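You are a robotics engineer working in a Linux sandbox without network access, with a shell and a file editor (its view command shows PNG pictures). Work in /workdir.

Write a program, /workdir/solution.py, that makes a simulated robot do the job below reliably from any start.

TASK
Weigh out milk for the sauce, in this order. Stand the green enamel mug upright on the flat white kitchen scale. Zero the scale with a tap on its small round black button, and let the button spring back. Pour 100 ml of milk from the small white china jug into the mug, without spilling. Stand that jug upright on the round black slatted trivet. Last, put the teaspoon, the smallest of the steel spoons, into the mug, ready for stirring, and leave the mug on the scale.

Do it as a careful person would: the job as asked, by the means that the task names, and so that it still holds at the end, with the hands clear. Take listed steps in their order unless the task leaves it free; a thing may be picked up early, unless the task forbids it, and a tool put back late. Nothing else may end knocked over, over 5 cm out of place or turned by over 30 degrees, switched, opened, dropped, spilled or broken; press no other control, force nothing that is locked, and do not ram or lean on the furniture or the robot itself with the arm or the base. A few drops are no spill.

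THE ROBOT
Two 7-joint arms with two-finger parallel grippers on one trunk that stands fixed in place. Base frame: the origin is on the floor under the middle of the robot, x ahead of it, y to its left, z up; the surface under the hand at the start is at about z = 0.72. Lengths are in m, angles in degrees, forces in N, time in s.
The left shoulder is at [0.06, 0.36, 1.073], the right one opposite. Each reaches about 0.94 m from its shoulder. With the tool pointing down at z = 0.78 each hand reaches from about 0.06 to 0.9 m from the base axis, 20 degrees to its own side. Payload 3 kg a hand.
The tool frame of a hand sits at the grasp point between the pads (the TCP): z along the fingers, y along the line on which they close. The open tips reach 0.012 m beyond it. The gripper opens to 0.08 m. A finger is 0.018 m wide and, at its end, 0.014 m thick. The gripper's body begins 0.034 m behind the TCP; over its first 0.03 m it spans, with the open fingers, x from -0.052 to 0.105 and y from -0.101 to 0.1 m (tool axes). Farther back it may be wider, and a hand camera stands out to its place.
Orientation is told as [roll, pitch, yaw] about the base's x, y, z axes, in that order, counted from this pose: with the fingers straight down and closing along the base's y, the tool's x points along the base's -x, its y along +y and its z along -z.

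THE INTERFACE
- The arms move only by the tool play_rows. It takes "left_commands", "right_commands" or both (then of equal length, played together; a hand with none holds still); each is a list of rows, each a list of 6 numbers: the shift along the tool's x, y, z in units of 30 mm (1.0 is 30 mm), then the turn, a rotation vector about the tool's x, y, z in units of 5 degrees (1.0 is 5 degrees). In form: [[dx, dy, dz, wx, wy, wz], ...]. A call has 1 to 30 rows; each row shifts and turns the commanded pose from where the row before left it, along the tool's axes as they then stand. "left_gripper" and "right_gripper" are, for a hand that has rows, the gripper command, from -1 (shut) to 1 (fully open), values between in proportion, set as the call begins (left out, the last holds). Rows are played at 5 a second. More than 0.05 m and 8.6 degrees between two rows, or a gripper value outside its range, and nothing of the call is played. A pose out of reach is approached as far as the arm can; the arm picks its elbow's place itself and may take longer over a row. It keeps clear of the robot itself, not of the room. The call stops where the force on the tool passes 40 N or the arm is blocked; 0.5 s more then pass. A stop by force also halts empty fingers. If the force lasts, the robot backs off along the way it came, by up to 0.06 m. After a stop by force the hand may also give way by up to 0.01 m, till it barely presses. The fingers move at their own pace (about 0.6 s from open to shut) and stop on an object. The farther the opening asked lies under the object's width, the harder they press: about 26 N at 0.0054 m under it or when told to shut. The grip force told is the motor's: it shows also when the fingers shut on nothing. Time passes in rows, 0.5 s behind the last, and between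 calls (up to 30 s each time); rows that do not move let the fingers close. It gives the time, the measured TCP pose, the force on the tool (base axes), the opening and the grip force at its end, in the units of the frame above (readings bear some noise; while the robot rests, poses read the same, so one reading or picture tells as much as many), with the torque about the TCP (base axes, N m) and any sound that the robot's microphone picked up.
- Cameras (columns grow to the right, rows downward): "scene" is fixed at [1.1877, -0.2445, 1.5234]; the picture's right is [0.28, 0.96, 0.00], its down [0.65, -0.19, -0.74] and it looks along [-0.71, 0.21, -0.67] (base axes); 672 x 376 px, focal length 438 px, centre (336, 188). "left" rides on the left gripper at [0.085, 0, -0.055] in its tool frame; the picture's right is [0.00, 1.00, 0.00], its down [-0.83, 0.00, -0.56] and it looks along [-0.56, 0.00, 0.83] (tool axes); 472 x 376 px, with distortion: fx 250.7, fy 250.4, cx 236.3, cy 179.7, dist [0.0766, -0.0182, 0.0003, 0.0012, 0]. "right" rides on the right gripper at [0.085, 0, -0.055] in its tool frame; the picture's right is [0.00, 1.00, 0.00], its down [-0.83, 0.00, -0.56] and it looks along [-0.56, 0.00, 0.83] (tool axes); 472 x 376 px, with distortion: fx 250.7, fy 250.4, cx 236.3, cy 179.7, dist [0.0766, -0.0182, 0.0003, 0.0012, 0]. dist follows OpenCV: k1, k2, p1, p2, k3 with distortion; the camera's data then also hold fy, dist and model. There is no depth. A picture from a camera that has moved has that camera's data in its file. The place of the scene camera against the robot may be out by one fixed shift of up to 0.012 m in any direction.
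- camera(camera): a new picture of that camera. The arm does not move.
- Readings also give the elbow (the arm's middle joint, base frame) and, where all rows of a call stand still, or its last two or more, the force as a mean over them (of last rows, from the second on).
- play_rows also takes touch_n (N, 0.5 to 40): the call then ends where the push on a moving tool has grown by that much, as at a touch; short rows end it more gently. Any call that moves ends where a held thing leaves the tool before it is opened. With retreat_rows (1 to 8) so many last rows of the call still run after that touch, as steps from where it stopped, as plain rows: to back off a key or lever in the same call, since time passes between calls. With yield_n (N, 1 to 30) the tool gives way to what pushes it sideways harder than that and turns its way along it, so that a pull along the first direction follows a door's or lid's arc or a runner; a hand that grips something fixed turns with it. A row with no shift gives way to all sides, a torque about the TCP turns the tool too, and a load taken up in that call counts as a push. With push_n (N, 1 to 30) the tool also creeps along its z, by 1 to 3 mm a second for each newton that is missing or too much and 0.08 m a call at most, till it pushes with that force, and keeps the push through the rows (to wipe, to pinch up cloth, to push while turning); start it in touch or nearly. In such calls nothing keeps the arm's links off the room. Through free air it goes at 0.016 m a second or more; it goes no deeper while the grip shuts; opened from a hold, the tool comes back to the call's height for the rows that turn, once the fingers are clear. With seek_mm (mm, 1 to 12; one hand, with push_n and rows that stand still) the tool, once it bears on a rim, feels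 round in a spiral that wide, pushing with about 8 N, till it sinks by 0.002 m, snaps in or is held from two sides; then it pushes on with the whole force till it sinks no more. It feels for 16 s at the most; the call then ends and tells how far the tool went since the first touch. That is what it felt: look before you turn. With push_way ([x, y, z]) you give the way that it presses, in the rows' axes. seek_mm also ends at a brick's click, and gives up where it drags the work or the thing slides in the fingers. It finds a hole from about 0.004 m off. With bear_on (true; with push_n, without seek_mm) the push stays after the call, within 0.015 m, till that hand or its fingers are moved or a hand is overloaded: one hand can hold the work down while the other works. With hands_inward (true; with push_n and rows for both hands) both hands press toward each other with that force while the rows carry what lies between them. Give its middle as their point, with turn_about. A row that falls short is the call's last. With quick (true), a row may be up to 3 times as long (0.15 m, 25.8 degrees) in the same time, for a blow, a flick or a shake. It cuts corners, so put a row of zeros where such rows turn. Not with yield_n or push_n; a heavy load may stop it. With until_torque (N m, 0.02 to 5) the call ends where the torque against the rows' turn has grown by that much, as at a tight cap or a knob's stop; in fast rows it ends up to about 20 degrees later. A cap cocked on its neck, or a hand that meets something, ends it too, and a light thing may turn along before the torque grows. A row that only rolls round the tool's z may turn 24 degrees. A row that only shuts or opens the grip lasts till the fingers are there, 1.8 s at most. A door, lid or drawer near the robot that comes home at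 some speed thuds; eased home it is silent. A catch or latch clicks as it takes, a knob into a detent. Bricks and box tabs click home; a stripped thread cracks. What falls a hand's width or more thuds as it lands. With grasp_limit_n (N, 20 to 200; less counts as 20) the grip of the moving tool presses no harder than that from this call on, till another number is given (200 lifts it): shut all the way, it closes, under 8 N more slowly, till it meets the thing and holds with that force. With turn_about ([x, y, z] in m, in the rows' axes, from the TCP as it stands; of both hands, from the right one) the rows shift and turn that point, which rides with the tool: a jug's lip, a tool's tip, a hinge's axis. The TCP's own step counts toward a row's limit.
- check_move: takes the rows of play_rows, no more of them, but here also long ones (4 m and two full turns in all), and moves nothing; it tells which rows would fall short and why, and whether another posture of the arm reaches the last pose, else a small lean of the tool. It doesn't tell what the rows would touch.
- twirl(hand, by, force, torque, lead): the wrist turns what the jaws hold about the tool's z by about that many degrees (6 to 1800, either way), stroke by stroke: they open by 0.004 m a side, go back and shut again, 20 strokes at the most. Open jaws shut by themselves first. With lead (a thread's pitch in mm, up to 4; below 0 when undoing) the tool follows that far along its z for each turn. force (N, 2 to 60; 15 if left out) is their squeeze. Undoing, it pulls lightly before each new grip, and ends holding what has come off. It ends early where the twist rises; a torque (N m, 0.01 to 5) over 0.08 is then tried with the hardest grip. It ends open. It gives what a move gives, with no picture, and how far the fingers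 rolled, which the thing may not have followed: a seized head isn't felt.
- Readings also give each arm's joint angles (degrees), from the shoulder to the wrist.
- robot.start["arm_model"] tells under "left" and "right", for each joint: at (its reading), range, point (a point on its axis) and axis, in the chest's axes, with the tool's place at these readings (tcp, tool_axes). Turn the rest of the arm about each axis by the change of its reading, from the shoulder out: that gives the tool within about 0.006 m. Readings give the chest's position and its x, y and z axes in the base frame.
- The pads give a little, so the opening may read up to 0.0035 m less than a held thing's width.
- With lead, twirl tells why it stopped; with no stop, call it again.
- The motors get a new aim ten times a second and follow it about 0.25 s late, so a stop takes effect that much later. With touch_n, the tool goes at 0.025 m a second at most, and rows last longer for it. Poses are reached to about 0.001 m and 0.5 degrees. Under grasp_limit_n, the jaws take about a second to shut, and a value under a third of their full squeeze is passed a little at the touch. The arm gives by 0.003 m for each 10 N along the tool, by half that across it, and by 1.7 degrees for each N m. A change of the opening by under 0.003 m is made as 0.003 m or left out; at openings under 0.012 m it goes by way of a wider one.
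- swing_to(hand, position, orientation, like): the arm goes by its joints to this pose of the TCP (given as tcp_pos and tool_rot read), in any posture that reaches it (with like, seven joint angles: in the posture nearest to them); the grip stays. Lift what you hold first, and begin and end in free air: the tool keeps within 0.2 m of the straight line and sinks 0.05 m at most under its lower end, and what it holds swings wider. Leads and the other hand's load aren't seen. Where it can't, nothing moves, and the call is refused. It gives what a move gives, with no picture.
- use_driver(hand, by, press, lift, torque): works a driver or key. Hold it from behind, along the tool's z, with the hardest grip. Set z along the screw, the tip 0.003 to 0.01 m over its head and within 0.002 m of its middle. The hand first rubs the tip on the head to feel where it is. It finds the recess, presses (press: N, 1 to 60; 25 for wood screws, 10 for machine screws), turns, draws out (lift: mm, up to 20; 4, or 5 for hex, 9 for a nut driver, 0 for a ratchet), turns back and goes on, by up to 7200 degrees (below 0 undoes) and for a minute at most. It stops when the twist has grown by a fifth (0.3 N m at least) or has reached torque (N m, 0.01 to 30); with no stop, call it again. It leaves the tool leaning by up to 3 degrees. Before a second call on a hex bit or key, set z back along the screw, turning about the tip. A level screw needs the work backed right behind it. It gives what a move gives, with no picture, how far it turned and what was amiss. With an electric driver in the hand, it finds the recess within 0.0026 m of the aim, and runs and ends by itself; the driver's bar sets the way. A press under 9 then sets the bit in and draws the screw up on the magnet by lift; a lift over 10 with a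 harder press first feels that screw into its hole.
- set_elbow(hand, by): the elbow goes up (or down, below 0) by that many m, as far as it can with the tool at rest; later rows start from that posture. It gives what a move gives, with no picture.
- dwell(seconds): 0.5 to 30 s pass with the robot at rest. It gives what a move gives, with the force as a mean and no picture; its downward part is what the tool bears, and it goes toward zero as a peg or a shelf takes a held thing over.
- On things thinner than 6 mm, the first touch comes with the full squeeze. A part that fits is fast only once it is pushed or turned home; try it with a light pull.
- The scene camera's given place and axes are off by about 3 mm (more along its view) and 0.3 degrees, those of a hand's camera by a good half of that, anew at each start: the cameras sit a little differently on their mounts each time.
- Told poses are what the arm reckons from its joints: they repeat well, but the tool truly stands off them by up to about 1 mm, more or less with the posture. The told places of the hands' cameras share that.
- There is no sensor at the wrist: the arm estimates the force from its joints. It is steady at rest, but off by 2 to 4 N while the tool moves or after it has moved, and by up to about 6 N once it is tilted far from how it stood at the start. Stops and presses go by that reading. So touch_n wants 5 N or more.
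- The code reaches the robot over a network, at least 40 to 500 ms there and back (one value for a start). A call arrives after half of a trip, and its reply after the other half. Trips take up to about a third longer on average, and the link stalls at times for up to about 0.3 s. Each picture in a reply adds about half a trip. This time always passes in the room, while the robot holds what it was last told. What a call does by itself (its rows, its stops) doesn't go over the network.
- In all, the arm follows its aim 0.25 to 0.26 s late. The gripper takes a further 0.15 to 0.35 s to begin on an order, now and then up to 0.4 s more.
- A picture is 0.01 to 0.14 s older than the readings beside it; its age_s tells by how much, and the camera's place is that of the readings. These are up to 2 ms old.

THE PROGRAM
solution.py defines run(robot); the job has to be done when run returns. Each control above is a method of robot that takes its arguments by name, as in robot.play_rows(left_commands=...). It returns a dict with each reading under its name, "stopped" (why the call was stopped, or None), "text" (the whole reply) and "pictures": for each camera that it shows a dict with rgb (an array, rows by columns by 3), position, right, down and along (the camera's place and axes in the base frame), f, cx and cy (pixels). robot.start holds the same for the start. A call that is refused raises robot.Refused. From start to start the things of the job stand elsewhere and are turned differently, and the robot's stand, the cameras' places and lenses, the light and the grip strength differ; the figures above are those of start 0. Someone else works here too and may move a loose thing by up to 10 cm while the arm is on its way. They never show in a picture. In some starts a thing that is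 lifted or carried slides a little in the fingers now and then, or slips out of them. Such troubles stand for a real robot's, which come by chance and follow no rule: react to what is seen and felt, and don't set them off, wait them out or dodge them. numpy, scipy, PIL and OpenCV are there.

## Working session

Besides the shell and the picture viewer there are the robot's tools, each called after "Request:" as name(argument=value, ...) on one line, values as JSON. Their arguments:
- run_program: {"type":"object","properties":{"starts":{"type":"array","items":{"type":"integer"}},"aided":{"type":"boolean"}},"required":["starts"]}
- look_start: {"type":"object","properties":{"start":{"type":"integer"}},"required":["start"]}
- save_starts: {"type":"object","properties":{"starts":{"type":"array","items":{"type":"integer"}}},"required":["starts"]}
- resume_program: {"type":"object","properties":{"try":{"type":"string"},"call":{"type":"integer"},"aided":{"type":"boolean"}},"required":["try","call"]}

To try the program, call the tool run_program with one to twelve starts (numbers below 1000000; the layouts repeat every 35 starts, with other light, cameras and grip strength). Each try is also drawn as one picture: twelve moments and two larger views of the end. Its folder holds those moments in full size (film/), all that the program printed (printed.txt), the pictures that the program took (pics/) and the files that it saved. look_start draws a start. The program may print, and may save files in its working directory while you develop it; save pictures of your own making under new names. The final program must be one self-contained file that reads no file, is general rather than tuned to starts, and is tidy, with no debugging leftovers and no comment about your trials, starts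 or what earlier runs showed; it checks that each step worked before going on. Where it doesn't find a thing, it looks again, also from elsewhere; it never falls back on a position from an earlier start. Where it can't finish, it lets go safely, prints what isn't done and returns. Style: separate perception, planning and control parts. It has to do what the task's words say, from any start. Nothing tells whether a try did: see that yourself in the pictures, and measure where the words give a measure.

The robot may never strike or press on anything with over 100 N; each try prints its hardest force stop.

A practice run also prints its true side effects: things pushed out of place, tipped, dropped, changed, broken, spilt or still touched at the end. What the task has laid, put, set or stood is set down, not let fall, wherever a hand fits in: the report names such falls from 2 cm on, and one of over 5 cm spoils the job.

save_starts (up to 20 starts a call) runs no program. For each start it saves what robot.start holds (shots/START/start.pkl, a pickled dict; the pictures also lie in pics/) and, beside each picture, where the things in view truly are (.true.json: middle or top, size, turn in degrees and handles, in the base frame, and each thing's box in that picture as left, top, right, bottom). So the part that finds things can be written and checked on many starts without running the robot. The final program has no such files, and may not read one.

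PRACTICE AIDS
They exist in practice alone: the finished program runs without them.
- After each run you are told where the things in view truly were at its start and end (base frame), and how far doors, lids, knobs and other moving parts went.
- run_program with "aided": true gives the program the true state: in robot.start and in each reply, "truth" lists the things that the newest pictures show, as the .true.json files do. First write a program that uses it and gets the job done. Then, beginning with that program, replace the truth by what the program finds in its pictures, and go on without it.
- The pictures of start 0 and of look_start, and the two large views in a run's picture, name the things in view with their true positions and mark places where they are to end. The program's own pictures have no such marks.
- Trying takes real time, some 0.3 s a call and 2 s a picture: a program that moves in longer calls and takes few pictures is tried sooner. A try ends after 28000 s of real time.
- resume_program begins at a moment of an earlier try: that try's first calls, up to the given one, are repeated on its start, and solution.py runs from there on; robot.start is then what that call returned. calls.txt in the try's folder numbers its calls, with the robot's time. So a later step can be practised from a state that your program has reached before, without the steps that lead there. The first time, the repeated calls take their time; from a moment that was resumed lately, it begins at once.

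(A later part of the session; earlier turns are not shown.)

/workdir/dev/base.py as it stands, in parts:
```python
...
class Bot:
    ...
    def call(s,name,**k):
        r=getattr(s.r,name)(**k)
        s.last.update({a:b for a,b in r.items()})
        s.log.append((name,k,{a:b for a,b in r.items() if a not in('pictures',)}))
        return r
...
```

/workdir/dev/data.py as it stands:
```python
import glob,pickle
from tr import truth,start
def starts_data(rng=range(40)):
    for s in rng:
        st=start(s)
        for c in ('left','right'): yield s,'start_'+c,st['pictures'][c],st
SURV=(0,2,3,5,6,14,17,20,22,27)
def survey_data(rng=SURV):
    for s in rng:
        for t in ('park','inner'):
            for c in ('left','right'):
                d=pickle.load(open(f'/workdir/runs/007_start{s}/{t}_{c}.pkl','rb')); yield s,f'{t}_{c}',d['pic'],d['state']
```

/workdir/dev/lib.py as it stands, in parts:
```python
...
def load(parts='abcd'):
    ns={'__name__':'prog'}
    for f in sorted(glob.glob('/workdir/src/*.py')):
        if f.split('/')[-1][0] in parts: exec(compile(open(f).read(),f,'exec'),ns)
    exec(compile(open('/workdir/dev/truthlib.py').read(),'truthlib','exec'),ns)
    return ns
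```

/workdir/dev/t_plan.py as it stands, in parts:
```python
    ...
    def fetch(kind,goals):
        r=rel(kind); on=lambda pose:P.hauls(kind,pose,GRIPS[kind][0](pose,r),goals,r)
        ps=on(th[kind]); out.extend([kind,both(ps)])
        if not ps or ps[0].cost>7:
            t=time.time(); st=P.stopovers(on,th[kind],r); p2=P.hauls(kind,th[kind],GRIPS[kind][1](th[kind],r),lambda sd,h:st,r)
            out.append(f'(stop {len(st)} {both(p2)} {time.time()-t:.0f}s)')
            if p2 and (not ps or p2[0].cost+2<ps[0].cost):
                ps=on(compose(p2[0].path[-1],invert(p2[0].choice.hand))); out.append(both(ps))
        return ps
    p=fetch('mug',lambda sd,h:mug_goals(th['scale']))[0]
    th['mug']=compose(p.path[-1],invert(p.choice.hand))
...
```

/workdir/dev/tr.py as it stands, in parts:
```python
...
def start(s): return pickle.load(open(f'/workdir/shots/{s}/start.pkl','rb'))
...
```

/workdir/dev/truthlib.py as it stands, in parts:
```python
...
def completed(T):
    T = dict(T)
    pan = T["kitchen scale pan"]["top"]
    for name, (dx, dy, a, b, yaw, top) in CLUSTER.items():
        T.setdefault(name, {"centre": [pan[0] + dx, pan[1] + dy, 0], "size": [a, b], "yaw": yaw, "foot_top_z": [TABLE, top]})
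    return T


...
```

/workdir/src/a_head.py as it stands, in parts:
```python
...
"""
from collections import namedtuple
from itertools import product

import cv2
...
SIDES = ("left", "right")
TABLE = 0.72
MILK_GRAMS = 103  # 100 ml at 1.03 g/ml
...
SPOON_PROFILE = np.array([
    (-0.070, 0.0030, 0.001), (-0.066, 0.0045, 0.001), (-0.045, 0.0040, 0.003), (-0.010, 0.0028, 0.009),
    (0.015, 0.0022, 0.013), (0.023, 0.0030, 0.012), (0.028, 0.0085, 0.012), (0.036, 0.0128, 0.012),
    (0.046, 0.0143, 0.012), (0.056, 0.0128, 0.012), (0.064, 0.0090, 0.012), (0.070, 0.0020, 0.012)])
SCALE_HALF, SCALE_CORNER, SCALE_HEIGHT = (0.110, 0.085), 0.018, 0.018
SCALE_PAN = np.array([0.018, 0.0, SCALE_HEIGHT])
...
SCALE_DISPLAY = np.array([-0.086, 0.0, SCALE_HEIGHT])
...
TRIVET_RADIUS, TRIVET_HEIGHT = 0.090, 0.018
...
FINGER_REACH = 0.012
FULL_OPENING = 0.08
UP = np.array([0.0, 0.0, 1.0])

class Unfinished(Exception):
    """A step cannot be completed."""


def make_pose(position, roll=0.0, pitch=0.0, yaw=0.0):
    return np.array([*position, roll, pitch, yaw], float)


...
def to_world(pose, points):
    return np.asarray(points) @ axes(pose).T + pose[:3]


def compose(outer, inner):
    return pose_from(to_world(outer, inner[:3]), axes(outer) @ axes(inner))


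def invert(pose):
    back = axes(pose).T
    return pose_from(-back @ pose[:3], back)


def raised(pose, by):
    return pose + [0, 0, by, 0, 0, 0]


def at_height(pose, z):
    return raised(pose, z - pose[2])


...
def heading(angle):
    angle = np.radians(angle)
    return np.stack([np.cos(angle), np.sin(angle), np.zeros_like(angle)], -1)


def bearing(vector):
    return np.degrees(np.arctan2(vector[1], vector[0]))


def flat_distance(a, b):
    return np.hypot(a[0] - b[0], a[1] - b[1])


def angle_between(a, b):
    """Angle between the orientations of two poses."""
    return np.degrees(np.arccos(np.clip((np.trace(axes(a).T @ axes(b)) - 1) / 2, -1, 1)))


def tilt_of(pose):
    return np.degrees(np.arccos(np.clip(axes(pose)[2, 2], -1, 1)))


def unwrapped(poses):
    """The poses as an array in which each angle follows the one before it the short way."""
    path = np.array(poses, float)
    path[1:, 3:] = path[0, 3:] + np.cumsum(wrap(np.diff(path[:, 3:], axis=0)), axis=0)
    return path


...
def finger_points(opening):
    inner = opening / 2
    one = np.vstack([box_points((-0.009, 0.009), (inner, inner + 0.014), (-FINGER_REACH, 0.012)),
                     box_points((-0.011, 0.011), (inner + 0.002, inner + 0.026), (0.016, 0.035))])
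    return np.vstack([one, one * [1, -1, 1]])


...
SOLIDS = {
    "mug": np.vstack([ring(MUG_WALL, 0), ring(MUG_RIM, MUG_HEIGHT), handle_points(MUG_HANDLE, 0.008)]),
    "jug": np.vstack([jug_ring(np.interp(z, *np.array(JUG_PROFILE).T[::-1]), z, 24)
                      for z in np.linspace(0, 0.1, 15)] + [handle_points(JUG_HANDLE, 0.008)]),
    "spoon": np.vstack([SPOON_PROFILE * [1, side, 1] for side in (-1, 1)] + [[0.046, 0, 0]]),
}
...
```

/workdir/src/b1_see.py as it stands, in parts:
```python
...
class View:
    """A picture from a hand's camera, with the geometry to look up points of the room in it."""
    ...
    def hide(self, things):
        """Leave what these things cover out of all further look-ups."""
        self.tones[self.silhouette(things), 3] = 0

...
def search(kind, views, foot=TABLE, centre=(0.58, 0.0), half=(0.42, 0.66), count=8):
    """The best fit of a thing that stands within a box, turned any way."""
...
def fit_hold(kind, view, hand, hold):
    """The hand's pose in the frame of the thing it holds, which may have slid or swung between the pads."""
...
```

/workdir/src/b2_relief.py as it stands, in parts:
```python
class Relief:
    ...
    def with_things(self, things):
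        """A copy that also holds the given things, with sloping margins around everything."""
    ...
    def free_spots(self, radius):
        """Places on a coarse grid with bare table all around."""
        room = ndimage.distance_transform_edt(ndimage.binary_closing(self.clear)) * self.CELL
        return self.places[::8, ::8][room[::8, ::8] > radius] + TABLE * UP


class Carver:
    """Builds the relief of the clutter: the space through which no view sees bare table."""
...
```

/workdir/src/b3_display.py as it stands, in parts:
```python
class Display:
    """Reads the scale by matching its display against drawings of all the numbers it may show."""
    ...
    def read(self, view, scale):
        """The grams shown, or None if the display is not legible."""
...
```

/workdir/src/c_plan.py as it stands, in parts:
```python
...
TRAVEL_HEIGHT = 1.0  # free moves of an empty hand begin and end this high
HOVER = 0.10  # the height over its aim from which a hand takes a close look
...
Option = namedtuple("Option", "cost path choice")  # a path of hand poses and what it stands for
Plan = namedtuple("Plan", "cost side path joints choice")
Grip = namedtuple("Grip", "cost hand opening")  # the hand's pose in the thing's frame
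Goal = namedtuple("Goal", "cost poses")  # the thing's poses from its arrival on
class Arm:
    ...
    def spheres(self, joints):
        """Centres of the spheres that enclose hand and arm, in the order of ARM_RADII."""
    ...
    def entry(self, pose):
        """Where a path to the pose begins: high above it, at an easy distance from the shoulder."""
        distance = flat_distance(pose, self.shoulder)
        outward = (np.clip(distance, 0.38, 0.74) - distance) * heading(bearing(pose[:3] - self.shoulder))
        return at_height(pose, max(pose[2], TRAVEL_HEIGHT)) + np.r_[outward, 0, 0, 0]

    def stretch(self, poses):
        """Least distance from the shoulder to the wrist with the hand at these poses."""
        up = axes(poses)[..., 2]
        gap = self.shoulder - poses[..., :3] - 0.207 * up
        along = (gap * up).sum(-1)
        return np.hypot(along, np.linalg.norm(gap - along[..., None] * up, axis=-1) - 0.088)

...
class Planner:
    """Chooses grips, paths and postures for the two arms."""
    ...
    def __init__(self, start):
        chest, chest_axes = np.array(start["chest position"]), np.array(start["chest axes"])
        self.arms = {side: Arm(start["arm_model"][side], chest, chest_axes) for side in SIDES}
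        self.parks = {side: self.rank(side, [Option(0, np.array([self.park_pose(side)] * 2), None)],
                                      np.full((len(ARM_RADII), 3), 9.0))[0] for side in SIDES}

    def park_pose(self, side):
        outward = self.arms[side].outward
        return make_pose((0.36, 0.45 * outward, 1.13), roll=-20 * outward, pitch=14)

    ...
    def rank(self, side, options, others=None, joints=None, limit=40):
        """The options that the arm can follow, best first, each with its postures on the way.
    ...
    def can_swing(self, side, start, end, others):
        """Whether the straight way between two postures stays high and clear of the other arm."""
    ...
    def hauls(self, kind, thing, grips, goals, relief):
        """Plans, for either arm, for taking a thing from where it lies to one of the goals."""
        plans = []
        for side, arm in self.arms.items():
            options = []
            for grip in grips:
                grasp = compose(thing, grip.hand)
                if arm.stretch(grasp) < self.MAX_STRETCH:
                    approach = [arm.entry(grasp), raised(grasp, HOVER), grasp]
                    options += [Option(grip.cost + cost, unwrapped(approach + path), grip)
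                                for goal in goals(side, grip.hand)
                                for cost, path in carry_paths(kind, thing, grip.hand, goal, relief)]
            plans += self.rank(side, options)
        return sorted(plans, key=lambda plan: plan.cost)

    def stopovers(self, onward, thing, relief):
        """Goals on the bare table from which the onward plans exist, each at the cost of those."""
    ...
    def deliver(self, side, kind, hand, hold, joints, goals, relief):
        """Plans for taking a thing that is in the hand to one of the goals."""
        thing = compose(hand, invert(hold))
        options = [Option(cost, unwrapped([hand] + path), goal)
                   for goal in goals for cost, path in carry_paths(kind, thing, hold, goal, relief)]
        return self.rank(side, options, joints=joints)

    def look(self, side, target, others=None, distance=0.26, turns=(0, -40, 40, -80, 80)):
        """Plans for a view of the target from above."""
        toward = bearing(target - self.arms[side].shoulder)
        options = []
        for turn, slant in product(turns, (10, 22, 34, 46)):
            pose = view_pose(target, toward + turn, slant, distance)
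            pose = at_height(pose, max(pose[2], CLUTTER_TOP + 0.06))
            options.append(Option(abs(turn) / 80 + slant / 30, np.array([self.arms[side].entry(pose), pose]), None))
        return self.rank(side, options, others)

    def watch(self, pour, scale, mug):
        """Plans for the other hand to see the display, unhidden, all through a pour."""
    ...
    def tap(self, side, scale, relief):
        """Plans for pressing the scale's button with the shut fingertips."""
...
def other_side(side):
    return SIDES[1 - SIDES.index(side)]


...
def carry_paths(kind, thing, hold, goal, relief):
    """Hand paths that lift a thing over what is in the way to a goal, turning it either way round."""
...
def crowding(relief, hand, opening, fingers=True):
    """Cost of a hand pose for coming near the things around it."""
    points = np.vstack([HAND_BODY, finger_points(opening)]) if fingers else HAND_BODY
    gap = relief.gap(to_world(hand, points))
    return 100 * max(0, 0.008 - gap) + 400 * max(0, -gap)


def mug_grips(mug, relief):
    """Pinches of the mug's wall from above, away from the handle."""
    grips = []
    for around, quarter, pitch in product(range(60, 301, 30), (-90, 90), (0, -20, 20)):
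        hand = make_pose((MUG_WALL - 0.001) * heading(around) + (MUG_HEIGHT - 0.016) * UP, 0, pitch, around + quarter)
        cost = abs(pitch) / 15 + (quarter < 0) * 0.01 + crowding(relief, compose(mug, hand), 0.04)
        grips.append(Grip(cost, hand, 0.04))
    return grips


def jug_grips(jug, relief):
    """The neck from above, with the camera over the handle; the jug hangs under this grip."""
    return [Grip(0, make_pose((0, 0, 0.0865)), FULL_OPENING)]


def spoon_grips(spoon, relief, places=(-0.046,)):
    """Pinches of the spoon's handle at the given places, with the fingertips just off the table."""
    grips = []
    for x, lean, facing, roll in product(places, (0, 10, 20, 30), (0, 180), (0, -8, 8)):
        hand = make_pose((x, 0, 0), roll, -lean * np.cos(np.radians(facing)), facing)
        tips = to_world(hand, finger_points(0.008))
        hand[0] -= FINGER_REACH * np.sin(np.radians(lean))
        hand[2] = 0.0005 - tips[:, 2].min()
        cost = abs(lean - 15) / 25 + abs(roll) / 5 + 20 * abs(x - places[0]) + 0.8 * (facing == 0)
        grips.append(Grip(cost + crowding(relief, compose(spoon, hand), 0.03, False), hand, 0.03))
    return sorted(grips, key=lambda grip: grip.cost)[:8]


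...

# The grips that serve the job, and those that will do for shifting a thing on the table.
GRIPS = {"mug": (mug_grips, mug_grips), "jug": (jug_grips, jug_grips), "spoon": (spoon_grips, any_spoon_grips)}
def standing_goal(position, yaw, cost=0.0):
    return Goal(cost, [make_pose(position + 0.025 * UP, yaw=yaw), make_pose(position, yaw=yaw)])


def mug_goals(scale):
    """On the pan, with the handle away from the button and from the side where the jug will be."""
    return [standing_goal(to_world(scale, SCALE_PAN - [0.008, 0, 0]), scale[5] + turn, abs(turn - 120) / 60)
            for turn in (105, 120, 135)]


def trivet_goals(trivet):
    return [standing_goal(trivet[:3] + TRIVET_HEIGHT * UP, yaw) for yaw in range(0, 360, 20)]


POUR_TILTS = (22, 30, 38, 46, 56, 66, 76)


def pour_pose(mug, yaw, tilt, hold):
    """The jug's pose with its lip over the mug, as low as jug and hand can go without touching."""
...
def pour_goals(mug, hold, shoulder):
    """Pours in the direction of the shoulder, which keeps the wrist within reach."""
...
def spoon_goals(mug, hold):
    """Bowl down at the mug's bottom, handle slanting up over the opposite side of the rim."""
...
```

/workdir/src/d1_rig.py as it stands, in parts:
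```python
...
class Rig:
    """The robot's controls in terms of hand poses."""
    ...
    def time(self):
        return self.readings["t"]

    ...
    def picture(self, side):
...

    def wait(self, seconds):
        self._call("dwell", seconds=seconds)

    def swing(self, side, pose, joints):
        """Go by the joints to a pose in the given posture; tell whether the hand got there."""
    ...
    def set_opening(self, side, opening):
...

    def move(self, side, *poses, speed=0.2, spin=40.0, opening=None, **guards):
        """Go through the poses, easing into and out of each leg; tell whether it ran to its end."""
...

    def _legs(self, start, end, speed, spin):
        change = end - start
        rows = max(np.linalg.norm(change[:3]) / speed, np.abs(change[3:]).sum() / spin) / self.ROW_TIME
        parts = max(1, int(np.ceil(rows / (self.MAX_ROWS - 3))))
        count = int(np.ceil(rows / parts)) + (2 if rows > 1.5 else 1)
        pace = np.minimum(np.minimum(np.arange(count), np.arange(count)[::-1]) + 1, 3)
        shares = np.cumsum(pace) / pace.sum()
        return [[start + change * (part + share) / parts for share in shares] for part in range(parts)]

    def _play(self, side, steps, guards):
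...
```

```bash
cd /workdir; python - <<'EOF'
p='src/c_plan.py'; s=open(p).read()
old=s[s.index("        plans = []\n        for side, arm in self.arms.items():"):s.index("        return sorted(plans, key=lambda plan: plan.cost)")]
new='''        plans, grasps = [], [compose(thing, grip.hand) for grip in grips]
        for side, arm in self.arms.items():
            approaches = [Option(grip.cost, np.array([arm.entry(grasp), raised(grasp, HOVER), grasp]), grip)
                          for grip, grasp in zip(grips, grasps)]
            options = []
            for approach in self.rank(side, approaches, limit=80)[:12 if kind == "mug" else 5]:
                grip = approach.choice
                options += [Option(grip.cost + cost, unwrapped([*approach.path, *path]), grip)
                            for goal in goals(side, grip.hand)
                            for cost, path in carry_paths(kind, thing, grip.hand, goal, relief)]
            plans += self.rank(side, options)
'''
s=s.replace(old,new)
s=s.replace('''Grip = namedtuple("Grip", "cost hand opening")  # the hand's pose in the thing's frame''',
'''Grip = namedtuple("Grip", "cost hand opening widths")  # hand pose in the thing's frame; widths that mean a hold''')
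s=s.replace("grips.append(Grip(cost, hand, 0.04))","grips.append(Grip(cost, hand, 0.04, (0.0015, 0.009)))")
s=s.replace("Grip(0, make_pose((0, 0, 0.0865)), FULL_OPENING)","Grip(0, make_pose((0, 0, 0.0865)), FULL_OPENING, (0.057, 0.0625))")
old=s[s.index("def spoon_grips("):s.index("# The grips that serve the job")]
new='''def spoon_grips(spoon, relief, places=(-0.046,), leans=(0, 10, 20, 30)):
    """Pinches across the spoon at the given places, with the fingertips just off the table."""
    grips = []
    for x, lean, facing, roll in product(places, leans, (0, 180), (0, -8, 8)):
        width = 2 * np.interp(x, *SPOON_PROFILE.T[:2])
        hand = make_pose((x - FINGER_REACH * np.sin(np.radians(lean)), 0, 0), roll, -lean * np.cos(np.radians(facing)), facing)
        hand[2] = 0.0005 - to_world(hand, finger_points(width))[:, 2].min()
        cost = (abs(lean - 15) / 25 + abs(roll) / 4 + 20 * abs(x - places[0]) + 0.8 * (facing == 0)
                + crowding(relief, compose(spoon, hand), width + 0.022, False))
        grips.append(Grip(cost, hand, width + 0.022, (max(0.001, width - 0.006), width + 0.004)))
    return grips


def any_spoon_grips(spoon, relief):
    return spoon_grips(spoon, relief, (-0.02, -0.046, 0.0, 0.046), (-20, -10, 0, 10, 20, 30))


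'''
s=s.replace(old,new)
old=s[s.index("def mug_goals("):s.index("def trivet_goals(")]
new='''def mug_goals(scale, shoulders):
    """On the pan within reach of a pour, with the handle away from the button and from the jug's side."""
    place = to_world(scale, SCALE_PAN - [0.008, 0, 0])
    shoulder = min(shoulders, key=lambda point: flat_distance(point, place))
    place += np.clip(flat_distance(shoulder, place) - 0.79, 0, 0.022) * heading(bearing(shoulder - place))
    return [standing_goal(place, scale[5] + turn, abs(turn - 120) / 60) for turn in (105, 120, 135)]


'''
s=s.replace(old,new)
s=s.replace('''        self.parks = {''','''        self.shoulders = [arm.shoulder for arm in self.arms.values()]
        self.parks = {''')
open(p,'w').write(s)
EOF
cd dev; sed -i "s/mug_goals(th\['scale'\])/mug_goals(th['scale'],P.shoulders)/; s/ps\[0\].cost>7/ps[0].cost>5/" t_plan.py; export OMP_NUM_THREADS=1; (python t_plan.py t $(seq 0 17) > /tmp/a.txt 2>&1 &  python t_plan.py t $(seq 18 34) > /tmp/b.txt 2>&1; wait); cat /tmp/a.txt /tmp/b.txt | sed 's/\[-11.   0.  50.\]//'; python t_plan.py c 0 2 3 5 6 14 17 20 22
```

```text
0 [0.775 0.095] mug l0.5/r2.5 tap l0.8/r0.8  jug l1.9/NONE wr5.5 tNONE spoon l0.7/NONE [  0.  20. 180.] 56 4s
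1 [0.625 0.095] mug l0.8/r0.5 tap l0.8/r0.6  jug l0.6/r0.6 wr5.6 tNONE wl5.4 tr4.0 spoon l3.2/r3.2 [  0.  -0. 180.] 74 6s
2 [0.725 0.145] mug l0.0/NONE tap l0.8/r0.8 [-11.   0.   0.] jug l7.3/NONE (stop 12 l7.4/r1.2 5s) l0.4/NONE wr5.6 tl2.8 spoon l0.6/r2.2 [  0.  20. 180.] 56 11s
3 [0.825 0.045] mug l1.3/NONE tap l2.0/r1.4 [-18.   0.  70.] jug l2.3/NONE wr5.5 tNONE spoon l2.7/NONE [  0.  -0. 180.] 74 4s
4 [0.625 0.145] mug l0.2/r0.2 tap l0.8/r0.6  jug l0.5/r0.7 wr5.6 tNONE wl5.5 tr2.3 spoon l2.9/NONE [  0.  30. 180.] 56 5s
5 [0.625 0.145] mug l0.3/r0.2 tap l0.8/r0.6  jug l0.7/r0.7 wr5.6 tNONE wl5.5 tr3.5 spoon l20.5/NONE (stop 12 l4.1/r4.2 20s) l0.9/r0.7 [  0.  20. 180.] 56 27s
6 [0.625 0.195] mug l2.7/r1.1 tap l0.8/r0.8 [-11.   0.  60.] jug l2.0/r1.3 wr6.0 tl0.2 wl5.6 tr3.2 spoon NONE/NONE (stop 12 l6.2/NONE 20s) l0.7/r1.3 [  0.  20. 180.] 56 26s
7 [0.625 0.145] mug l0.4/r0.3 tap l0.8/r0.6  jug l1.0/r1.4 wr5.6 tNONE wl5.5 tr9.1 spoon l7.7/r1.6 [  0.  30. 180.] 56 6s
8 [0.825 0.045] mug l0.4/NONE tap l2.0/r1.4 [-18.   0.  70.] jug l3.1/NONE wr5.6 tNONE spoon l0.6/NONE [  0.  20. 180.] 56 3s
9 [0.725 0.045] mug l0.3/r0.3 tap l0.8/r0.6 [-11.   0.  20.] jug l1.8/r1.7 wr5.3 tNONE wl4.8 tr3.7 spoon l0.6/r1.2 [  0.  20. 180.] 56 7s
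10 [0.625 0.145] mug l0.7/r0.7 tap l0.8/r0.6  jug l1.3/r2.4 wr5.6 tl0.3 wl5.5 tr1.5 spoon l1.7/NONE [  0.  30. 180.] 56 6s
11 [0.625 0.095] mug l1.0/r1.1 tap l0.8/r0.6  jug l2.4/NONE wr5.6 tl1.2 spoon l6.7/r2.7 [  0.  -0. 180.] 68 5s
12 [0.675 0.095] mug l0.3/r0.3 tap l0.8/r0.7  jug l0.7/r0.7 wr5.6 tNONE wl5.1 tr2.6 spoon l8.0/NONE (stop 12 l2.0/NONE 20s) l0.7/r1.1 [  0.  20. 180.] 56 28s
13 [0.625 0.145] mug l0.5/r2.2 tap l0.8/r0.6  jug l2.0/r1.9 wr5.6 tl0.3 wl5.5 tr4.1 spoon l0.7/r1.1 [  0.  20. 180.] 56 7s
14 [0.625 0.195] mug l0.5/r0.4 tap l0.8/r0.7  jug l2.4/r1.5 wr6.0 tNONE wl5.6 tr2.3 spoon l7.1/NONE (stop 12 l1.9/r5.6 19s) l0.7/r0.8 [  0.  20. 180.] 56 26s
15 [0.675 0.195] mug l2.3/r4.5 tap l0.7/r0.8 [-11.   0.   0.] jug l1.1/NONE wr5.6 tNONE spoon NONE/r9.4 (stop 12 l3.7/r4.7 19s) l0.6/r2.0 [  0.  20. 180.] 56 25s
16 [0.675 0.095] mug l0.2/r0.5 tap l0.8/r0.7  jug l1.1/r1.7 wr5.6 tNONE wl5.3 tr1.2 spoon l5.4/NONE (stop 12 l4.8/r2.6 21s) l1.0/r0.7 [  0.  20. 180.] 56 28s
17 [0.625 0.095] mug l1.1/r1.1 tap l0.8/r0.6  jug l1.1/r4.0 wr5.6 tNONE wl5.4 tr1.0 spoon NONE/NONE (stop 12 l3.0/NONE 20s) l0.6/r1.0 [  0.  20. 180.] 56 27s
18 [0.675 0.145] mug l0.8/r0.9 tap l0.8/r0.7  jug l1.2/r3.0 wr5.6 tl1.7 wl5.4 tr4.8 spoon l8.9/NONE (stop 12 l3.3/NONE 20s) l0.7/r1.3 [  0.  20. 180.] 56 27s
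19 [0.725 0.145] mug l0.4/NONE tap l0.8/r0.8 [-11.   0.   0.] jug l0.6/NONE wr5.6 tNONE spoon l0.7/NONE [  0.  20. 180.] 56 4s
20 [0.775 0.095] mug l0.3/NONE tap l0.8/r0.8  jug NONE/NONE (stop 12 NONE/r1.0 6s) l0.4/NONE wr5.5 tNONE spoon l0.6/NONE [  0.  20. 180.] 56 10s
21 [0.625 0.195] mug l1.0/r1.2 tap l0.8/r0.7  jug l1.7/r1.3 wr6.0 tl0.2 wl5.6 tNONE spoon l9.2/NONE (stop 12 l2.9/NONE 19s) l0.7/r1.2 [  0.  20. 180.] 56 26s
22 [0.625 0.095] mug l1.4/r0.8 tap l0.8/r0.6  jug l1.3/r3.4 wr5.6 tNONE wl5.4 tr4.7 spoon l9.2/r14.0 (stop 12 l1.2/r6.1 19s) l0.6/r1.1 [  0.  20. 180.] 56 27s
23 [0.625 0.195] mug l0.2/r0.3 tap l0.8/r0.7  jug l1.7/r2.1 wr5.6 tNONE wl5.6 tr4.0 spoon NONE/NONE (stop 12 l3.5/NONE 18s) l0.7/r1.3 [  0.  20. 180.] 56 26s
24 [0.625 0.195] mug l1.5/r1.0 tap l0.8/r0.7  jug l0.8/r1.1 wr5.6 tl0.4 wl5.6 tr1.5 spoon l0.7/r2.4 [  0.  20. 180.] 56 6s
25 [0.625 0.195] mug l1.0/r1.2 tap l0.8/r0.7  jug l1.8/r7.3 wr5.6 tl6.8 wl5.6 tNONE spoon NONE/NONE (stop 12 l6.0/NONE 19s) l0.7/r1.7 [  0.  20. 180.] 56 25s
26 [0.625 0.145] mug l0.3/r0.4 tap l0.8/r0.6  jug l1.1/r4.8 wr5.6 tl4.8 wl5.5 tr4.7 spoon l0.7/r0.9 [  0.  20. 180.] 56 6s
27 [0.825 0.145] mug l0.7/NONE tap l1.9/r2.3 [  11.   14. -100.] jug l0.9/NONE wr5.6 tNONE spoon l0.6/NONE [  0.  20. 180.] 56 4s
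28 [0.625 0.145] mug l1.1/r1.1 tap l0.8/r0.6  jug l7.4/r1.5 wr5.6 tNONE wl5.5 tr8.3 spoon l7.1/NONE (stop 12 l3.5/NONE 18s) l0.7/r1.1 [  0.  20. 180.] 56 24s
29 [0.625 0.195] mug l1.0/r3.1 tap l0.8/r0.7  jug l1.2/r3.0 wr5.6 tl0.3 wl5.2 tr6.8 spoon NONE/r8.4 (stop 12 l5.3/r6.1 19s) l0.7/r1.3 [  0.  20. 180.] 56 25s
30 [0.675 0.145] mug l1.1/r1.3 tap l0.8/r0.7  jug l0.8/r0.9 wr5.6 tl0.3 wl5.1 tr6.8 spoon l1.0/NONE [  0.  20. 180.] 56 6s
31 [0.675 0.145] mug l0.2/r0.4 tap l0.8/r0.7  jug l0.5/r0.6 wr5.6 tNONE wl5.2 tr0.7 spoon NONE/NONE (stop 12 l3.5/NONE 21s) l0.7/r1.3 [  0.  20. 180.] 56 28s
32 [0.625 0.145] mug l1.3/r1.0 tap l0.8/r0.6  jug l1.6/r9.0 wr5.6 tNONE wl5.2 tr8.8 spoon l0.6/r1.1 [  0.  20. 180.] 56 6s
33 [0.725 0.145] mug l1.1/NONE tap l0.8/r0.8 [-11.   0.   0.] jug l0.7/NONE wr5.6 tNONE spoon l6.5/NONE (stop 12 l5.6/r5.7 22s) [  0.  30. 180.] 56 26s
34 [0.675 0.195] mug l0.8/NONE tap l0.7/r0.8 [-11.   0.   0.] jug l1.2/NONE wr5.6 tNONE spoon l2.5/NONE [  0.  30. 180.] 56 4s
0 [0.775 0.095] mug l0.5/r2.5 tap l10.8/r13.2 [-18.  14.  30.] jug l1.9/NONE wr5.5 tNONE spoon l2.2/NONE [  0.  10. 180.] 62 5s
2 [0.725 0.145] mug l0.0/NONE tap l3.0/r3.6 [  18.    0. -110.] jug l7.3/NONE (stop 12 l7.4/r1.2 6s) l0.4/NONE wr5.6 tl3.2 spoon l0.6/r2.2 [  0.  20. 180.] 56 11s
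3 [0.825 0.045] mug l1.3/NONE tap l18.1/r17.7 [-18.   0.  40.] jug l2.3/NONE wr5.5 tNONE spoon l25.6/NONE (stop 12 l1.1/r4.4 23s) l0.6/r1.2 [  0.  20. 180.] 56 29s
5 [0.625 0.145] mug l0.3/r0.2 tap l1.6/r1.1 [-18.   0.  60.] jug l0.7/r0.7 wr5.6 tNONE wl5.5 tr1.9 spoon l16.1/NONE (stop 12 l11.4/r12.1 18s) l1.0/r0.7 [  0.  20. 180.] 56 25s
6 [0.625 0.195] mug l2.7/r1.1 tap l1.6/r1.9 [  18.    0. -110.] jug l2.0/r1.3 wr6.0 tl0.2 wl5.6 tr3.3 spoon NONE/NONE (stop 12 l6.3/NONE 17s) l0.7/r1.3 [  0.  20. 180.] 56 23s
14 [0.625 0.195] mug l0.5/r0.4 tap l1.6/r1.9 [  18.    0. -110.] jug l2.4/r1.6 wr6.0 tNONE wl5.6 tr2.3 spoon l4.1/NONE [0. 0. 0.] 74 6s
17 [0.625 0.095] mug l1.1/r1.1 tap l7.8/r5.0 [ 18.  28. 170.] jug l1.1/r4.0 wr5.6 tNONE wl5.4 tr1.0 spoon NONE/NONE (stop 12 l2.6/NONE 18s) l0.6/r1.0 [  0.  20. 180.] 56 26s
20 [0.775 0.095] mug l0.3/NONE tap l11.0/r12.7 [-18.  14.  30.] jug NONE/NONE (stop 12 NONE/r1.0 6s) l0.4/NONE wr5.5 tNONE spoon l0.6/NONE [  0.  20. 180.] 56 11s
22 [0.625 0.095] mug l1.6/r0.8 tap l1.6/r1.1 [-18.   0.  60.] jug l1.3/r3.3 wr5.6 tNONE wl5.4 tr4.7 spoon l1.7/r5.0 [  0.  10. 180.] 68 7s
```

```bash
cd /workdir; ls runs/007_start0/pics; cat runs/007_start0/pics/*1_left.json | head -c 900; echo; cat runs/007_start0/calls.txt; df -h . | tail -1
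cat > src/b4_scene.py <<'EOF'


class Scene:
    """What is known about the things of the job and the clutter around them."""

    # Least scores at which a fit is believed, and at which no better one is sought.
    LIKELY = {"mug": 0.36, "jug": 0.45, "spoon": 0.5, "scale": 0.5, "trivet": 0.45}
    SURE = {"mug": 0.5, "jug": 0.7, "spoon": 0.72, "scale": 0.7, "trivet": 0.65}

    def __init__(self):
        self.things = {}
        self.missing = ["scale", "trivet", "mug", "jug", "spoon"]
        self.carver = None

    def find_missing(self, views):
        """Search the whole table for the missing things."""
        self.missing = [kind for kind in self.missing if not self._adopt(kind, self._search(kind, views))]
        if not self.missing and self.carver is None:
            self.carver = Carver(views, self.things)

    def track(self, kind, view):
        """Find a thing again at or near its last place; tell whether the view shows it."""
        sighting = fit(kind, [view], self.things[kind])
        if sighting.score < self.SURE[kind]:
            nearby = self._search(kind, [view], centre=self.things[kind][:2], half=(0.16, 0.16), count=4)
            sighting = nearby if nearby.score > sighting.score + 0.04 else sighting
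        return self._adopt(kind, sighting)

    def carries(self, base, pose):
        """Whether something at this pose stands on the scale or the trivet."""
        return flat_distance(pose, self.things[base]) < 0.075

    def relief(self, without=None):
        return self.carver.relief().with_things({kind: pose for kind, pose in self.things.items() if kind != without})

    def _search(self, kind, views, **box):
        sighting = search(kind, views, **box)
        for base, height in (("scale", SCALE_HEIGHT), ("trivet", TRIVET_HEIGHT)):
            if kind in SOLIDS and base in self.things and sighting.score > 0 and self.carries(base, sighting.pose):
                return search(kind, views, TABLE + height, sighting.pose[:2], (0.05, 0.05), 2)
        return sighting

    def _adopt(self, kind, sighting):
        if sighting.score >= self.LIKELY[kind]:
            self.things[kind] = sighting.pose
        return sighting.score >= self.LIKELY[kind]
EOF
python - <<'EOF'
p='src/a_head.py'; s=open(p).read()
s=s.replace('''class Unfinished(Exception):
    """A step cannot be completed."""
''','''class Setback(Exception):
    """Something is not as expected; the step is to be taken up again."""


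class Unfinished(Exception):
    """A step cannot be completed."""
''')
s=s.replace('''def tilt_of(pose):''','''def near(a, b, distance, angle):
    return np.linalg.norm(a[:3] - b[:3]) <= distance and angle_between(a, b) <= angle


def tilt_of(pose):''')
open(p,'w').write(s)
p='src/d1_rig.py'; s=open(p).read()
s=s.replace('''    def _legs(self''','''    def tap(self, side, depth, force):
        """Go down slowly till the push has grown by the force, and back off in the same call."""
        sinks = [*np.arange(0.001, depth, 0.001), depth - 0.008, depth - 0.016]
        self._play(side, [raised(self.aims[side], -sink) for sink in sinks], {"touch_n": force, "retreat_rows": 2})

    def _legs(self''')
open(p,'w').write(s)
EOF
cat > src/d2_work.py <<'EOF'


Load = namedtuple("Load", "side kind grip hold")  # hold: the hand's pose in the thing's frame, as last seen


class Worker:
    """Looks for things, takes them, carries them and sets them down, checking each move."""

    # Poses of the left hand, mirrored for the right one, from which the table is searched.
    STATIONS = [(0.45, 0.14, 1.06, 6, 22, 0), (0.56, 0.28, 1.02, 0, 30, 0), (0.42, 0.46, 1.02, 0, 38, 0),
                (0.38, 0.16, 1.02, 0, 40, -30)]
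    EASY = 5.0  # a haul that costs more is weighed against one with a stopover

    def __init__(self, robot):
        self.rig, self.planner, self.scene = Rig(robot), Planner(robot.start), Scene()
        self.things = self.scene.things
        self.load = None
        self.first_views = [self._view_of(side, robot.start["pictures"][side]) for side in SIDES]

    # Looking

    def _view_of(self, side, picture):
        return View(picture, self.rig.pose(side), self.rig.width(side))

    def view(self, side):
        """A new view from a hand, less what the load hides."""
        view = self._view_of(side, self.rig.picture(side))
        if self.load:
            view.hide({self.load.kind: self._carried()})
        return view

    def survey(self):
        """Look the table over, from more and more places, till nothing is missing."""
        views, self.first_views = self.first_views, []
        for side in SIDES:
            self.park(side)
        views += [self.view(side) for side in SIDES]
        for station in self.STATIONS:
            for side, arm in self.planner.arms.items():
                self.rig.move(side, np.multiply(station, [1, arm.outward, 1, arm.outward, 1, arm.outward]))
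                views.append(self.view(side))
                self.rig.move(side, self.planner.park_pose(side))
            self.scene.find_missing(views)
            if not self.scene.missing:
                return
        raise Unfinished("cannot find the " + " or the ".join(self.scene.missing))

    def confirm(self, kind, view, expected=None):
        """Make sure that a thing is where it was thought to be, and refine its pose."""
        expected = self.things[kind] if expected is None else expected
        if not self.scene.track(kind, view):
            self.scene.missing.append(kind)
            raise Setback(f"the {kind} is not in view")
        if not near(self.things[kind], expected, 0.014, 14):
            raise Setback(f"the {kind} is not where it was")

    def views_of(self, target):
        """Go to one view of the target after another."""
        side = min(SIDES, key=lambda side: flat_distance(target, self.planner.arms[side].shoulder))
        for turns in ((0, -25, 25), (45, 70), (-45, -70)):
            plans = self.planner.look(side, target, turns)
            if plans:
                self.rig.move(side, self.enter(plans).path[-1], opening=FULL_OPENING)
                yield self.view(side)

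    # Moving an empty hand

    def _spheres(self, side):
        return self.planner.arms[side].spheres(self.rig.joints(side)[None])[0]

    def _rise(self, side):
        pose = self.rig.aims[side]
        if pose[2] < TRAVEL_HEIGHT - 0.01:
            self.rig.move(side, at_height(pose, min(pose[2] + HOVER, TRAVEL_HEIGHT)), self.planner.arms[side].entry(pose))

    def _swing(self, plan, checked=True):
        side, joints = plan.side, plan.joints[0]
        if checked and not self.planner.can_swing(side, self.rig.joints(side), joints, self._spheres(other_side(side))):
            return False
        return self.rig.swing(side, plan.path[0], joints)

    def park(self, side):
        park = self.planner.parks[side]
        if np.abs(self.rig.joints(side) - park.joints[0]).max() > 0.15:
            self._rise(side)
            if not self._swing(park):
                self.rig.move(side, at_height(self.rig.aims[side], park.path[0][2]))
                if not self._swing(park, checked=False):
                    self.rig.move(side, at_height(self.rig.aims[side], park.path[0][2]), park.path[0])

    def enter(self, plans):
        """Swing to the start of the first plan that can be reached, and give that plan."""
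        for plan in plans[:8]:
            if not self.load:
                self.park(other_side(plan.side))
            self._rise(plan.side)
            if self._swing(plan):
                return plan
            self.park(plan.side)
            if self._swing(plan):
                return plan
        raise Unfinished("it is out of the arms' reach")

    # Handling things

    def bring(self, kind, goals, suits=lambda plan: True):
        """Bring a thing to the start of one of its goals, by way of a stopover if need be; give the plan."""
        relief = self.scene.relief(without=kind)
        proper_grips, any_grips = GRIPS[kind]

        def onward(thing):
            return self.planner.hauls(kind, thing, proper_grips(thing, relief), goals, relief)

        if self.load:
            plans = self._deliveries(goals) if self.holds_well() else []
            plan = next(filter(suits, plans), None)
            if plan:
                return self._carry(plan)
            self.set_aside(self.planner.stopovers(onward, self._carried(), relief))
        thing = self.things[kind]
        plans = onward(thing)
        if not plans or plans[0].cost > self.EASY:
            stops = self.planner.stopovers(onward, thing, relief)
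            detours = self.planner.hauls(kind, thing, any_grips(thing, relief), lambda *_: stops, relief)
            if detours and (not plans or detours[0].cost + 2 < plans[0].cost):
                self._pick(kind, detours)
                self.set_aside(stops)
                plans = onward(self.things[kind])
        self._pick(kind, plans)
        plan = next(filter(suits, self._deliveries(goals) if self.holds_well() else []), None)
        if not plan:
            raise Setback(f"the {kind} has to be taken anew")
        return self._carry(plan)

    def _pick(self, kind, plans):
        plan = self.enter(plans)
        side, grip, planned = plan.side, plan.choice, self.things[kind]
        for height, speed in ((HOVER, 0.2), (0.035, 0.1)):
            above = raised(compose(self.things[kind], grip.hand), height)
            arrived = self.rig.move(side, above, speed=speed, opening=grip.opening)
            self.confirm(kind, self.view(side), planned)
            if not arrived:
                raise Setback(f"the hand did not get to the {kind}")
        grasp = compose(self.things[kind], grip.hand)
        self.rig.move(side, grasp, speed=0.025, touch_n=8)
        if not (near(self.rig.pose(side), grasp, 0.004, 3)
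                and grip.widths[0] <= self.rig.set_opening(side, 0) <= grip.widths[1]):
            self._let_go(side, grip.opening)
            raise Setback(f"the fingers missed the {kind}")
        self.load = Load(side, kind, grip, grip.hand)
        self.rig.move(side, raised(grasp, 0.014), speed=0.04)
        self.check_load()

    def _carried(self):
        return compose(self.rig.pose(self.load.side), invert(self.load.hold))

    def check_load(self):
        """Make sure that the load is still held, and see how it sits in the fingers."""
        side, kind, grip, hold = self.load
        view = self._view_of(side, self.rig.picture(side))
        self.things[kind] = self._carried()
        if self.rig.width(side) < 0.6 * grip.widths[0]:
            self.load = None
            self.scene.missing.append(kind)
            self._let_go(side, grip.opening)
            raise Setback(f"the {kind} slipped out")
        sighting = fit_hold(kind, view, self.rig.pose(side), hold)
        if sighting.score > Scene.LIKELY[kind]:
            self.load = self.load._replace(hold=sighting.pose)

    def holds_well(self):
        return near(self.load.hold, self.load.grip.hand, 0.009, 7 if self.load.kind == "jug" else 20)

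    def _deliveries(self, goals):
        side, kind, _, hold = self.load
        return self.planner.deliver(side, kind, self.rig.aims[side], hold, self.rig.joints(side),
                                    goals(side, hold), self.scene.relief(without=kind))

    def _carry(self, plan):
        way = plan.path[1:len(plan.path) - len(plan.choice.poses) + 1]
        arrived = self.rig.move(plan.side, *way, speed=0.1, spin=35)
        self.check_load()
        if not arrived:
            raise Setback(f"the {self.load.kind} did not get through")
        return plan

    def set_aside(self, stops=()):
        """Stand the load on the bare table: at one of the stops, or else at any free spot."""
        here = self._carried()
        spots = sorted(self.scene.relief(without=self.load.kind).free_spots(0.07), key=lambda spot: flat_distance(spot, here))
        anywhere = [standing_goal(spot, here[5] + turn, 10 * flat_distance(spot, here))
                    for spot, turn in product(spots[:20], (0, -45, 45))]
        plans = self._deliveries(lambda *_: stops) or self._deliveries(lambda *_: anywhere)
        if not plans:
            raise Unfinished(f"there is no place for the {self.load.kind}")
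        self.set_down(self._carry(plans[0]).choice.poses[-1])

    def over_base(self, plan, base):
        """The load's pose at its goal, after a last look at the thing that it goes on or into."""
        before = self.things[base]
        self.confirm(base, self.view(plan.side))
        return plan.choice.poses[-1] + np.r_[self.things[base][:3] - before[:3], 0, 0, 0]

    def set_down(self, rest):
        """Lower the load till it stands, let go, and see that it stands there."""
        side, kind, grip, hold = self.load
        self.rig.move(side, compose(raised(rest, 0.007), hold), speed=0.05)
        self.rig.move(side, compose(raised(rest, -0.003 if kind == "spoon" else -0.009), hold), speed=0.008, touch_n=6)
        self.release(rest, grip.opening)
        view = self.view(side)
        self.confirm(kind, view)
        self.scene.carver.add(view, self.things)

    def release(self, rest, opening):
        side, kind, _, _ = self.load
        self.load, self.things[kind] = None, rest
        self._let_go(side, opening)

    def _let_go(self, side, opening):
        self.rig.set_opening(side, opening)
        clear = compose(self.rig.aims[side], make_pose(0.035 * UP))
        self.rig.move(side, clear, raised(clear, HOVER - 0.035), speed=0.08)
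EOF
cat > src/d3_job.py <<'EOF'


class Job:
    """The steps of the job, each checked before the next begins."""

    ATTEMPTS = 8
    GRAMS_PER_DEGREE = 5.5  # the most that a degree of tilt lets out
    RUN_ON = 2.0  # s for which milk goes on running at a steady tilt
    CUT_OFF = 0.8  # s from a picture till tilting back has stopped the flow

    def __init__(self, robot):
        self.worker, self.display = Worker(robot), Display()
        self.rig, self.planner, self.scene = self.worker.rig, self.worker.planner, self.worker.scene
        self.things = self.scene.things
        self.tap_force = 7.0
        self.milk = 0
        self.steps = {"stand the mug on the scale": self.stand_mug, "zero the scale": self.zero_scale,
                      "pour 100 ml of milk": self.pour_milk, "stand the jug on the trivet": self.stand_jug,
                      "put the teaspoon into the mug": self.put_spoon}

    def do(self):
        for name, step in list(self.steps.items()):
            self._persist(step)
            del self.steps[name]
            print("Done:", name)

    def _persist(self, step):
        for _ in range(self.ATTEMPTS):
            try:
                if self.scene.missing:
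                    if self.worker.load:
                        self.worker.set_aside()
                    self.worker.survey()
                return step()
            except Setback as setback:
                print(f"Trying again: {setback}.")
        raise Unfinished("it went wrong too often")

    def clear_hands(self):
        """Set down whatever is still held and take both hands away."""
        for _ in range(3):
            if self.worker.load:
                with suppress(Setback, Unfinished):
                    self.worker.set_aside()
        if self.worker.load:
            side, _, grip, _ = self.worker.load
            self.rig.move(side, at_height(self.rig.aims[side], TABLE), speed=0.025, touch_n=8)
            self.worker.release(None, grip.opening)
        for side in SIDES:
            self.worker.park(side)

    def _weigh(self):
        """Read the scale from above, where the mug is seen to stand on it."""
        for view in self.worker.views_of(to_world(self.things["scale"], SCALE_DISPLAY)):
            self.worker.confirm("scale", view)
            self.scene.carver.add(view, self.things)
            grams = self.display.read(view, self.things["scale"])
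            if grams is not None:
                return grams
        raise Unfinished("the scale's display cannot be read")

    def stand_mug(self):
        if self.worker.load or not self.scene.carries("scale", self.things["mug"]):
            plan = self.worker.bring("mug", lambda *_: mug_goals(self.things["scale"], self.planner.shoulders))
            self.worker.set_down(self.worker.over_base(plan, "scale"))
        if self._weigh() < 20:
            raise Setback("the scale does not bear the mug")

    def zero_scale(self):
        relief, planned = self.scene.relief(), self.things["scale"]
        plan = self.worker.enter(sorted((plan for side in SIDES for plan in self.planner.tap(side, planned, relief)),
                                        key=lambda plan: plan.cost))
        side, touch = plan.side, compose(invert(planned), plan.path[-1])
        self.rig.move(side, raised(plan.path[-1], HOVER), opening=0)
        self.worker.confirm("scale", self.worker.view(side))
        if self.rig.move(side, raised(compose(self.things["scale"], touch), 0.007), speed=0.07):
            self.rig.tap(side, 0.018, self.tap_force)
        self.rig.move(side, raised(self.rig.aims[side], HOVER - 0.01), speed=0.1)
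        if abs(self._weigh()) > 1:
            self.tap_force = min(self.tap_force + 4, 24)
            raise Setback("the scale does not show zero")

    def pour_milk(self):
        def goals(side, hold):
            arm = self.planner.arms[side]
            far = arm.stretch(make_pose(self.things["trivet"][:3] + 0.15 * UP)) > Planner.MAX_STRETCH
            return [goal._replace(cost=goal.cost + 3 * far) for goal in pour_goals(self.things["mug"], hold, arm.shoulder)]

        def watches(plan):
            return self.planner.watch(plan, self.things["scale"], self.things["mug"])

        pour = self.worker.bring("jug", goals, suits=watches)
        posts, observer = watches(pour), other_side(pour.side)
        while posts and self.milk < MILK_GRAMS - 3:
            if not self.worker.holds_well():
                raise Setback("the jug has slid in the fingers")
            post = self.worker.enter(posts)
            posts = [plan for plan in posts if np.linalg.norm(plan.path[-1][:3] - post.path[-1][:3]) > 0.04]
            try:
                self.rig.move(observer, *post.path[1:], speed=0.12, opening=FULL_OPENING)
                self._pour_watched(pour, observer)
            finally:
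                self.rig.move(observer, *post.path[1::-1], speed=0.12)
                self.worker.park(observer)
        if self.milk < MILK_GRAMS - 3:
            raise Setback("the pour could not be watched to its end")

    def _pour_watched(self, pour, observer):
        """Pour till the scale shows enough or can no longer be read, and right the jug."""
        ready = pour.choice.poses[0]
        if self._read_milk(observer) is None:
            return
        tilt = 0.0
        try:
            for _ in range(3):
                for tilt in self._tilts(observer, max(tilt, POUR_TILTS[0])):
                    self._tilt_jug(ready[5], tilt, 12)
                    self.worker.check_load()
                    if not self.worker.holds_well():
                        return
                tilt = max(tilt - 10, POUR_TILTS[0])
                self._tilt_jug(ready[5], tilt, 30)
                self.rig.wait(1.5)
                if self._read_milk(observer) is None or self.milk >= MILK_GRAMS - 3:
                    return
        finally:
            if self.worker.load:
                self._tilt_jug(ready[5], POUR_TILTS[0], 20)
                self.rig.move(pour.side, compose(ready, self.worker.load.hold), speed=0.06, spin=20)

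    def _tilts(self, observer, tilt):
        """The tilts to go through, in steps that shrink as the scale nears the mark."""
        readings = [(self.rig.time(), self.milk)]
        while tilt <= MAX_TILT:
            yield tilt
            if self._read_milk(observer) is None and self._read_milk(observer) is None:
                return
            readings.append((self.rig.time(), self.milk))
            seconds, grams = np.subtract(readings[-1], readings[-2])
            rate = max(0.0, grams / seconds)
            if self.milk + rate * self.CUT_OFF >= MILK_GRAMS - 1.5:
                return
            step = 0.7 * (MILK_GRAMS - self.milk - rate * self.RUN_ON) / self.GRAMS_PER_DEGREE
            tilt += np.clip(step, 0.5 if rate == 0 else 0, 3)
        raise Unfinished("the jug has run dry")

    def _tilt_jug(self, yaw, tilt, spin):
        side, _, _, hold = self.worker.load
        now = compose(self.rig.aims[side], invert(hold))[4]
        tilts = [step for step in POUR_TILTS if min(now, tilt) + 3 < step < max(now, tilt) - 3][::1 if tilt > now else -1]
        path = [compose(pour_pose(self.things["mug"], yaw, step, hold), hold) for step in tilts + [tilt]]
        self.rig.move(side, *path, speed=0.06, spin=spin)

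    def _read_milk(self, observer):
        """Update the weight of the milk from a believable reading and give it; else None."""
        grams = self.display.read(self.worker.view(observer), self.things["scale"])
        if grams is not None and -3 <= grams - self.milk <= 45:
            self.milk = grams
            return grams
        return None

    def stand_jug(self):
        if self.worker.load or not self.scene.carries("trivet", self.things["jug"]):
            plan = self.worker.bring("jug", lambda *_: trivet_goals(self.things["trivet"]))
            self.worker.set_down(self.worker.over_base(plan, "trivet"))

    def put_spoon(self):
        plan = self.worker.bring("spoon", lambda side, hold: spoon_goals(self.things["mug"], hold))
        rest = self.worker.over_base(plan, "mug")
        self.rig.move(plan.side, compose(rest, self.worker.load.hold), speed=0.025, touch_n=6)
        self.worker.release(rest, 0.024)
        if self._weigh() < self.milk + 5:
            self.scene.missing.append("spoon")
            raise Setback("the scale does not bear the spoon")


def run(robot):
    job = Job(robot)
    try:
        job.do()
    except (Unfinished, robot.Refused) as reason:
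        print(f"Stopped: {reason}. Not done: {'; '.join(job.steps)}.")
    finally:
        job.clear_hands()
EOF
python - <<'EOF'
p='/workdir/src/a_head.py'; s=open(p).read()
s=s.replace("from collections import namedtuple\n","from collections import namedtuple\nfrom contextlib import suppress\n")
open(p,'w').write(s)
p='/workdir/src/c_plan.py'; s=open(p).read()
s=s.replace("def look(self, side, target, others=None, distance=0.26, turns=(0, -40, 40, -80, 80)):","def look(self, side, target, turns, distance=0.24):")
s=s.replace("""np.array([self.arms[side].entry(pose), pose]), None))
        return self.rank(side, options, others)""","""np.array([self.arms[side].entry(pose), pose]), None))
        return self.rank(side, options)""")
s=s.replace("POUR_TILTS = (22, 30, 38, 46, 56, 66, 76)\n","POUR_TILTS = (22, 30, 38, 46, 56, 66, 76)\nMAX_TILT = 82\n")
open(p,'w').write(s)
EOF
```

```text
000_left.json
000_left.png
000_right.json
000_right.png
000_scene.json
000_scene.png
003_left.json
003_left.png
004_right.json
004_right.png
007_left.json
007_left.png
009_left.json
009_left.png
013_right.json
013_right.png
016_right.json
016_right.png

1 1.5 s swing_to
2 4.1 s swing_to
3 4.2 s camera
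4 4.3 s camera
5 7.4 s play_rows
6 7.5 s camera
7 11.3 s play_rows
8 11.4 s camera
9 15.1 s play_rows
10 18.7 s play_rows
11 18.8 s camera
12 22.6 s play_rows
13 22.8 s camera
14 27.2 s play_rows
/dev/vda        252G  1.7G   80G   3% /cat: 'runs/007_start0/pics/*1_left.json': No such file or directory
```

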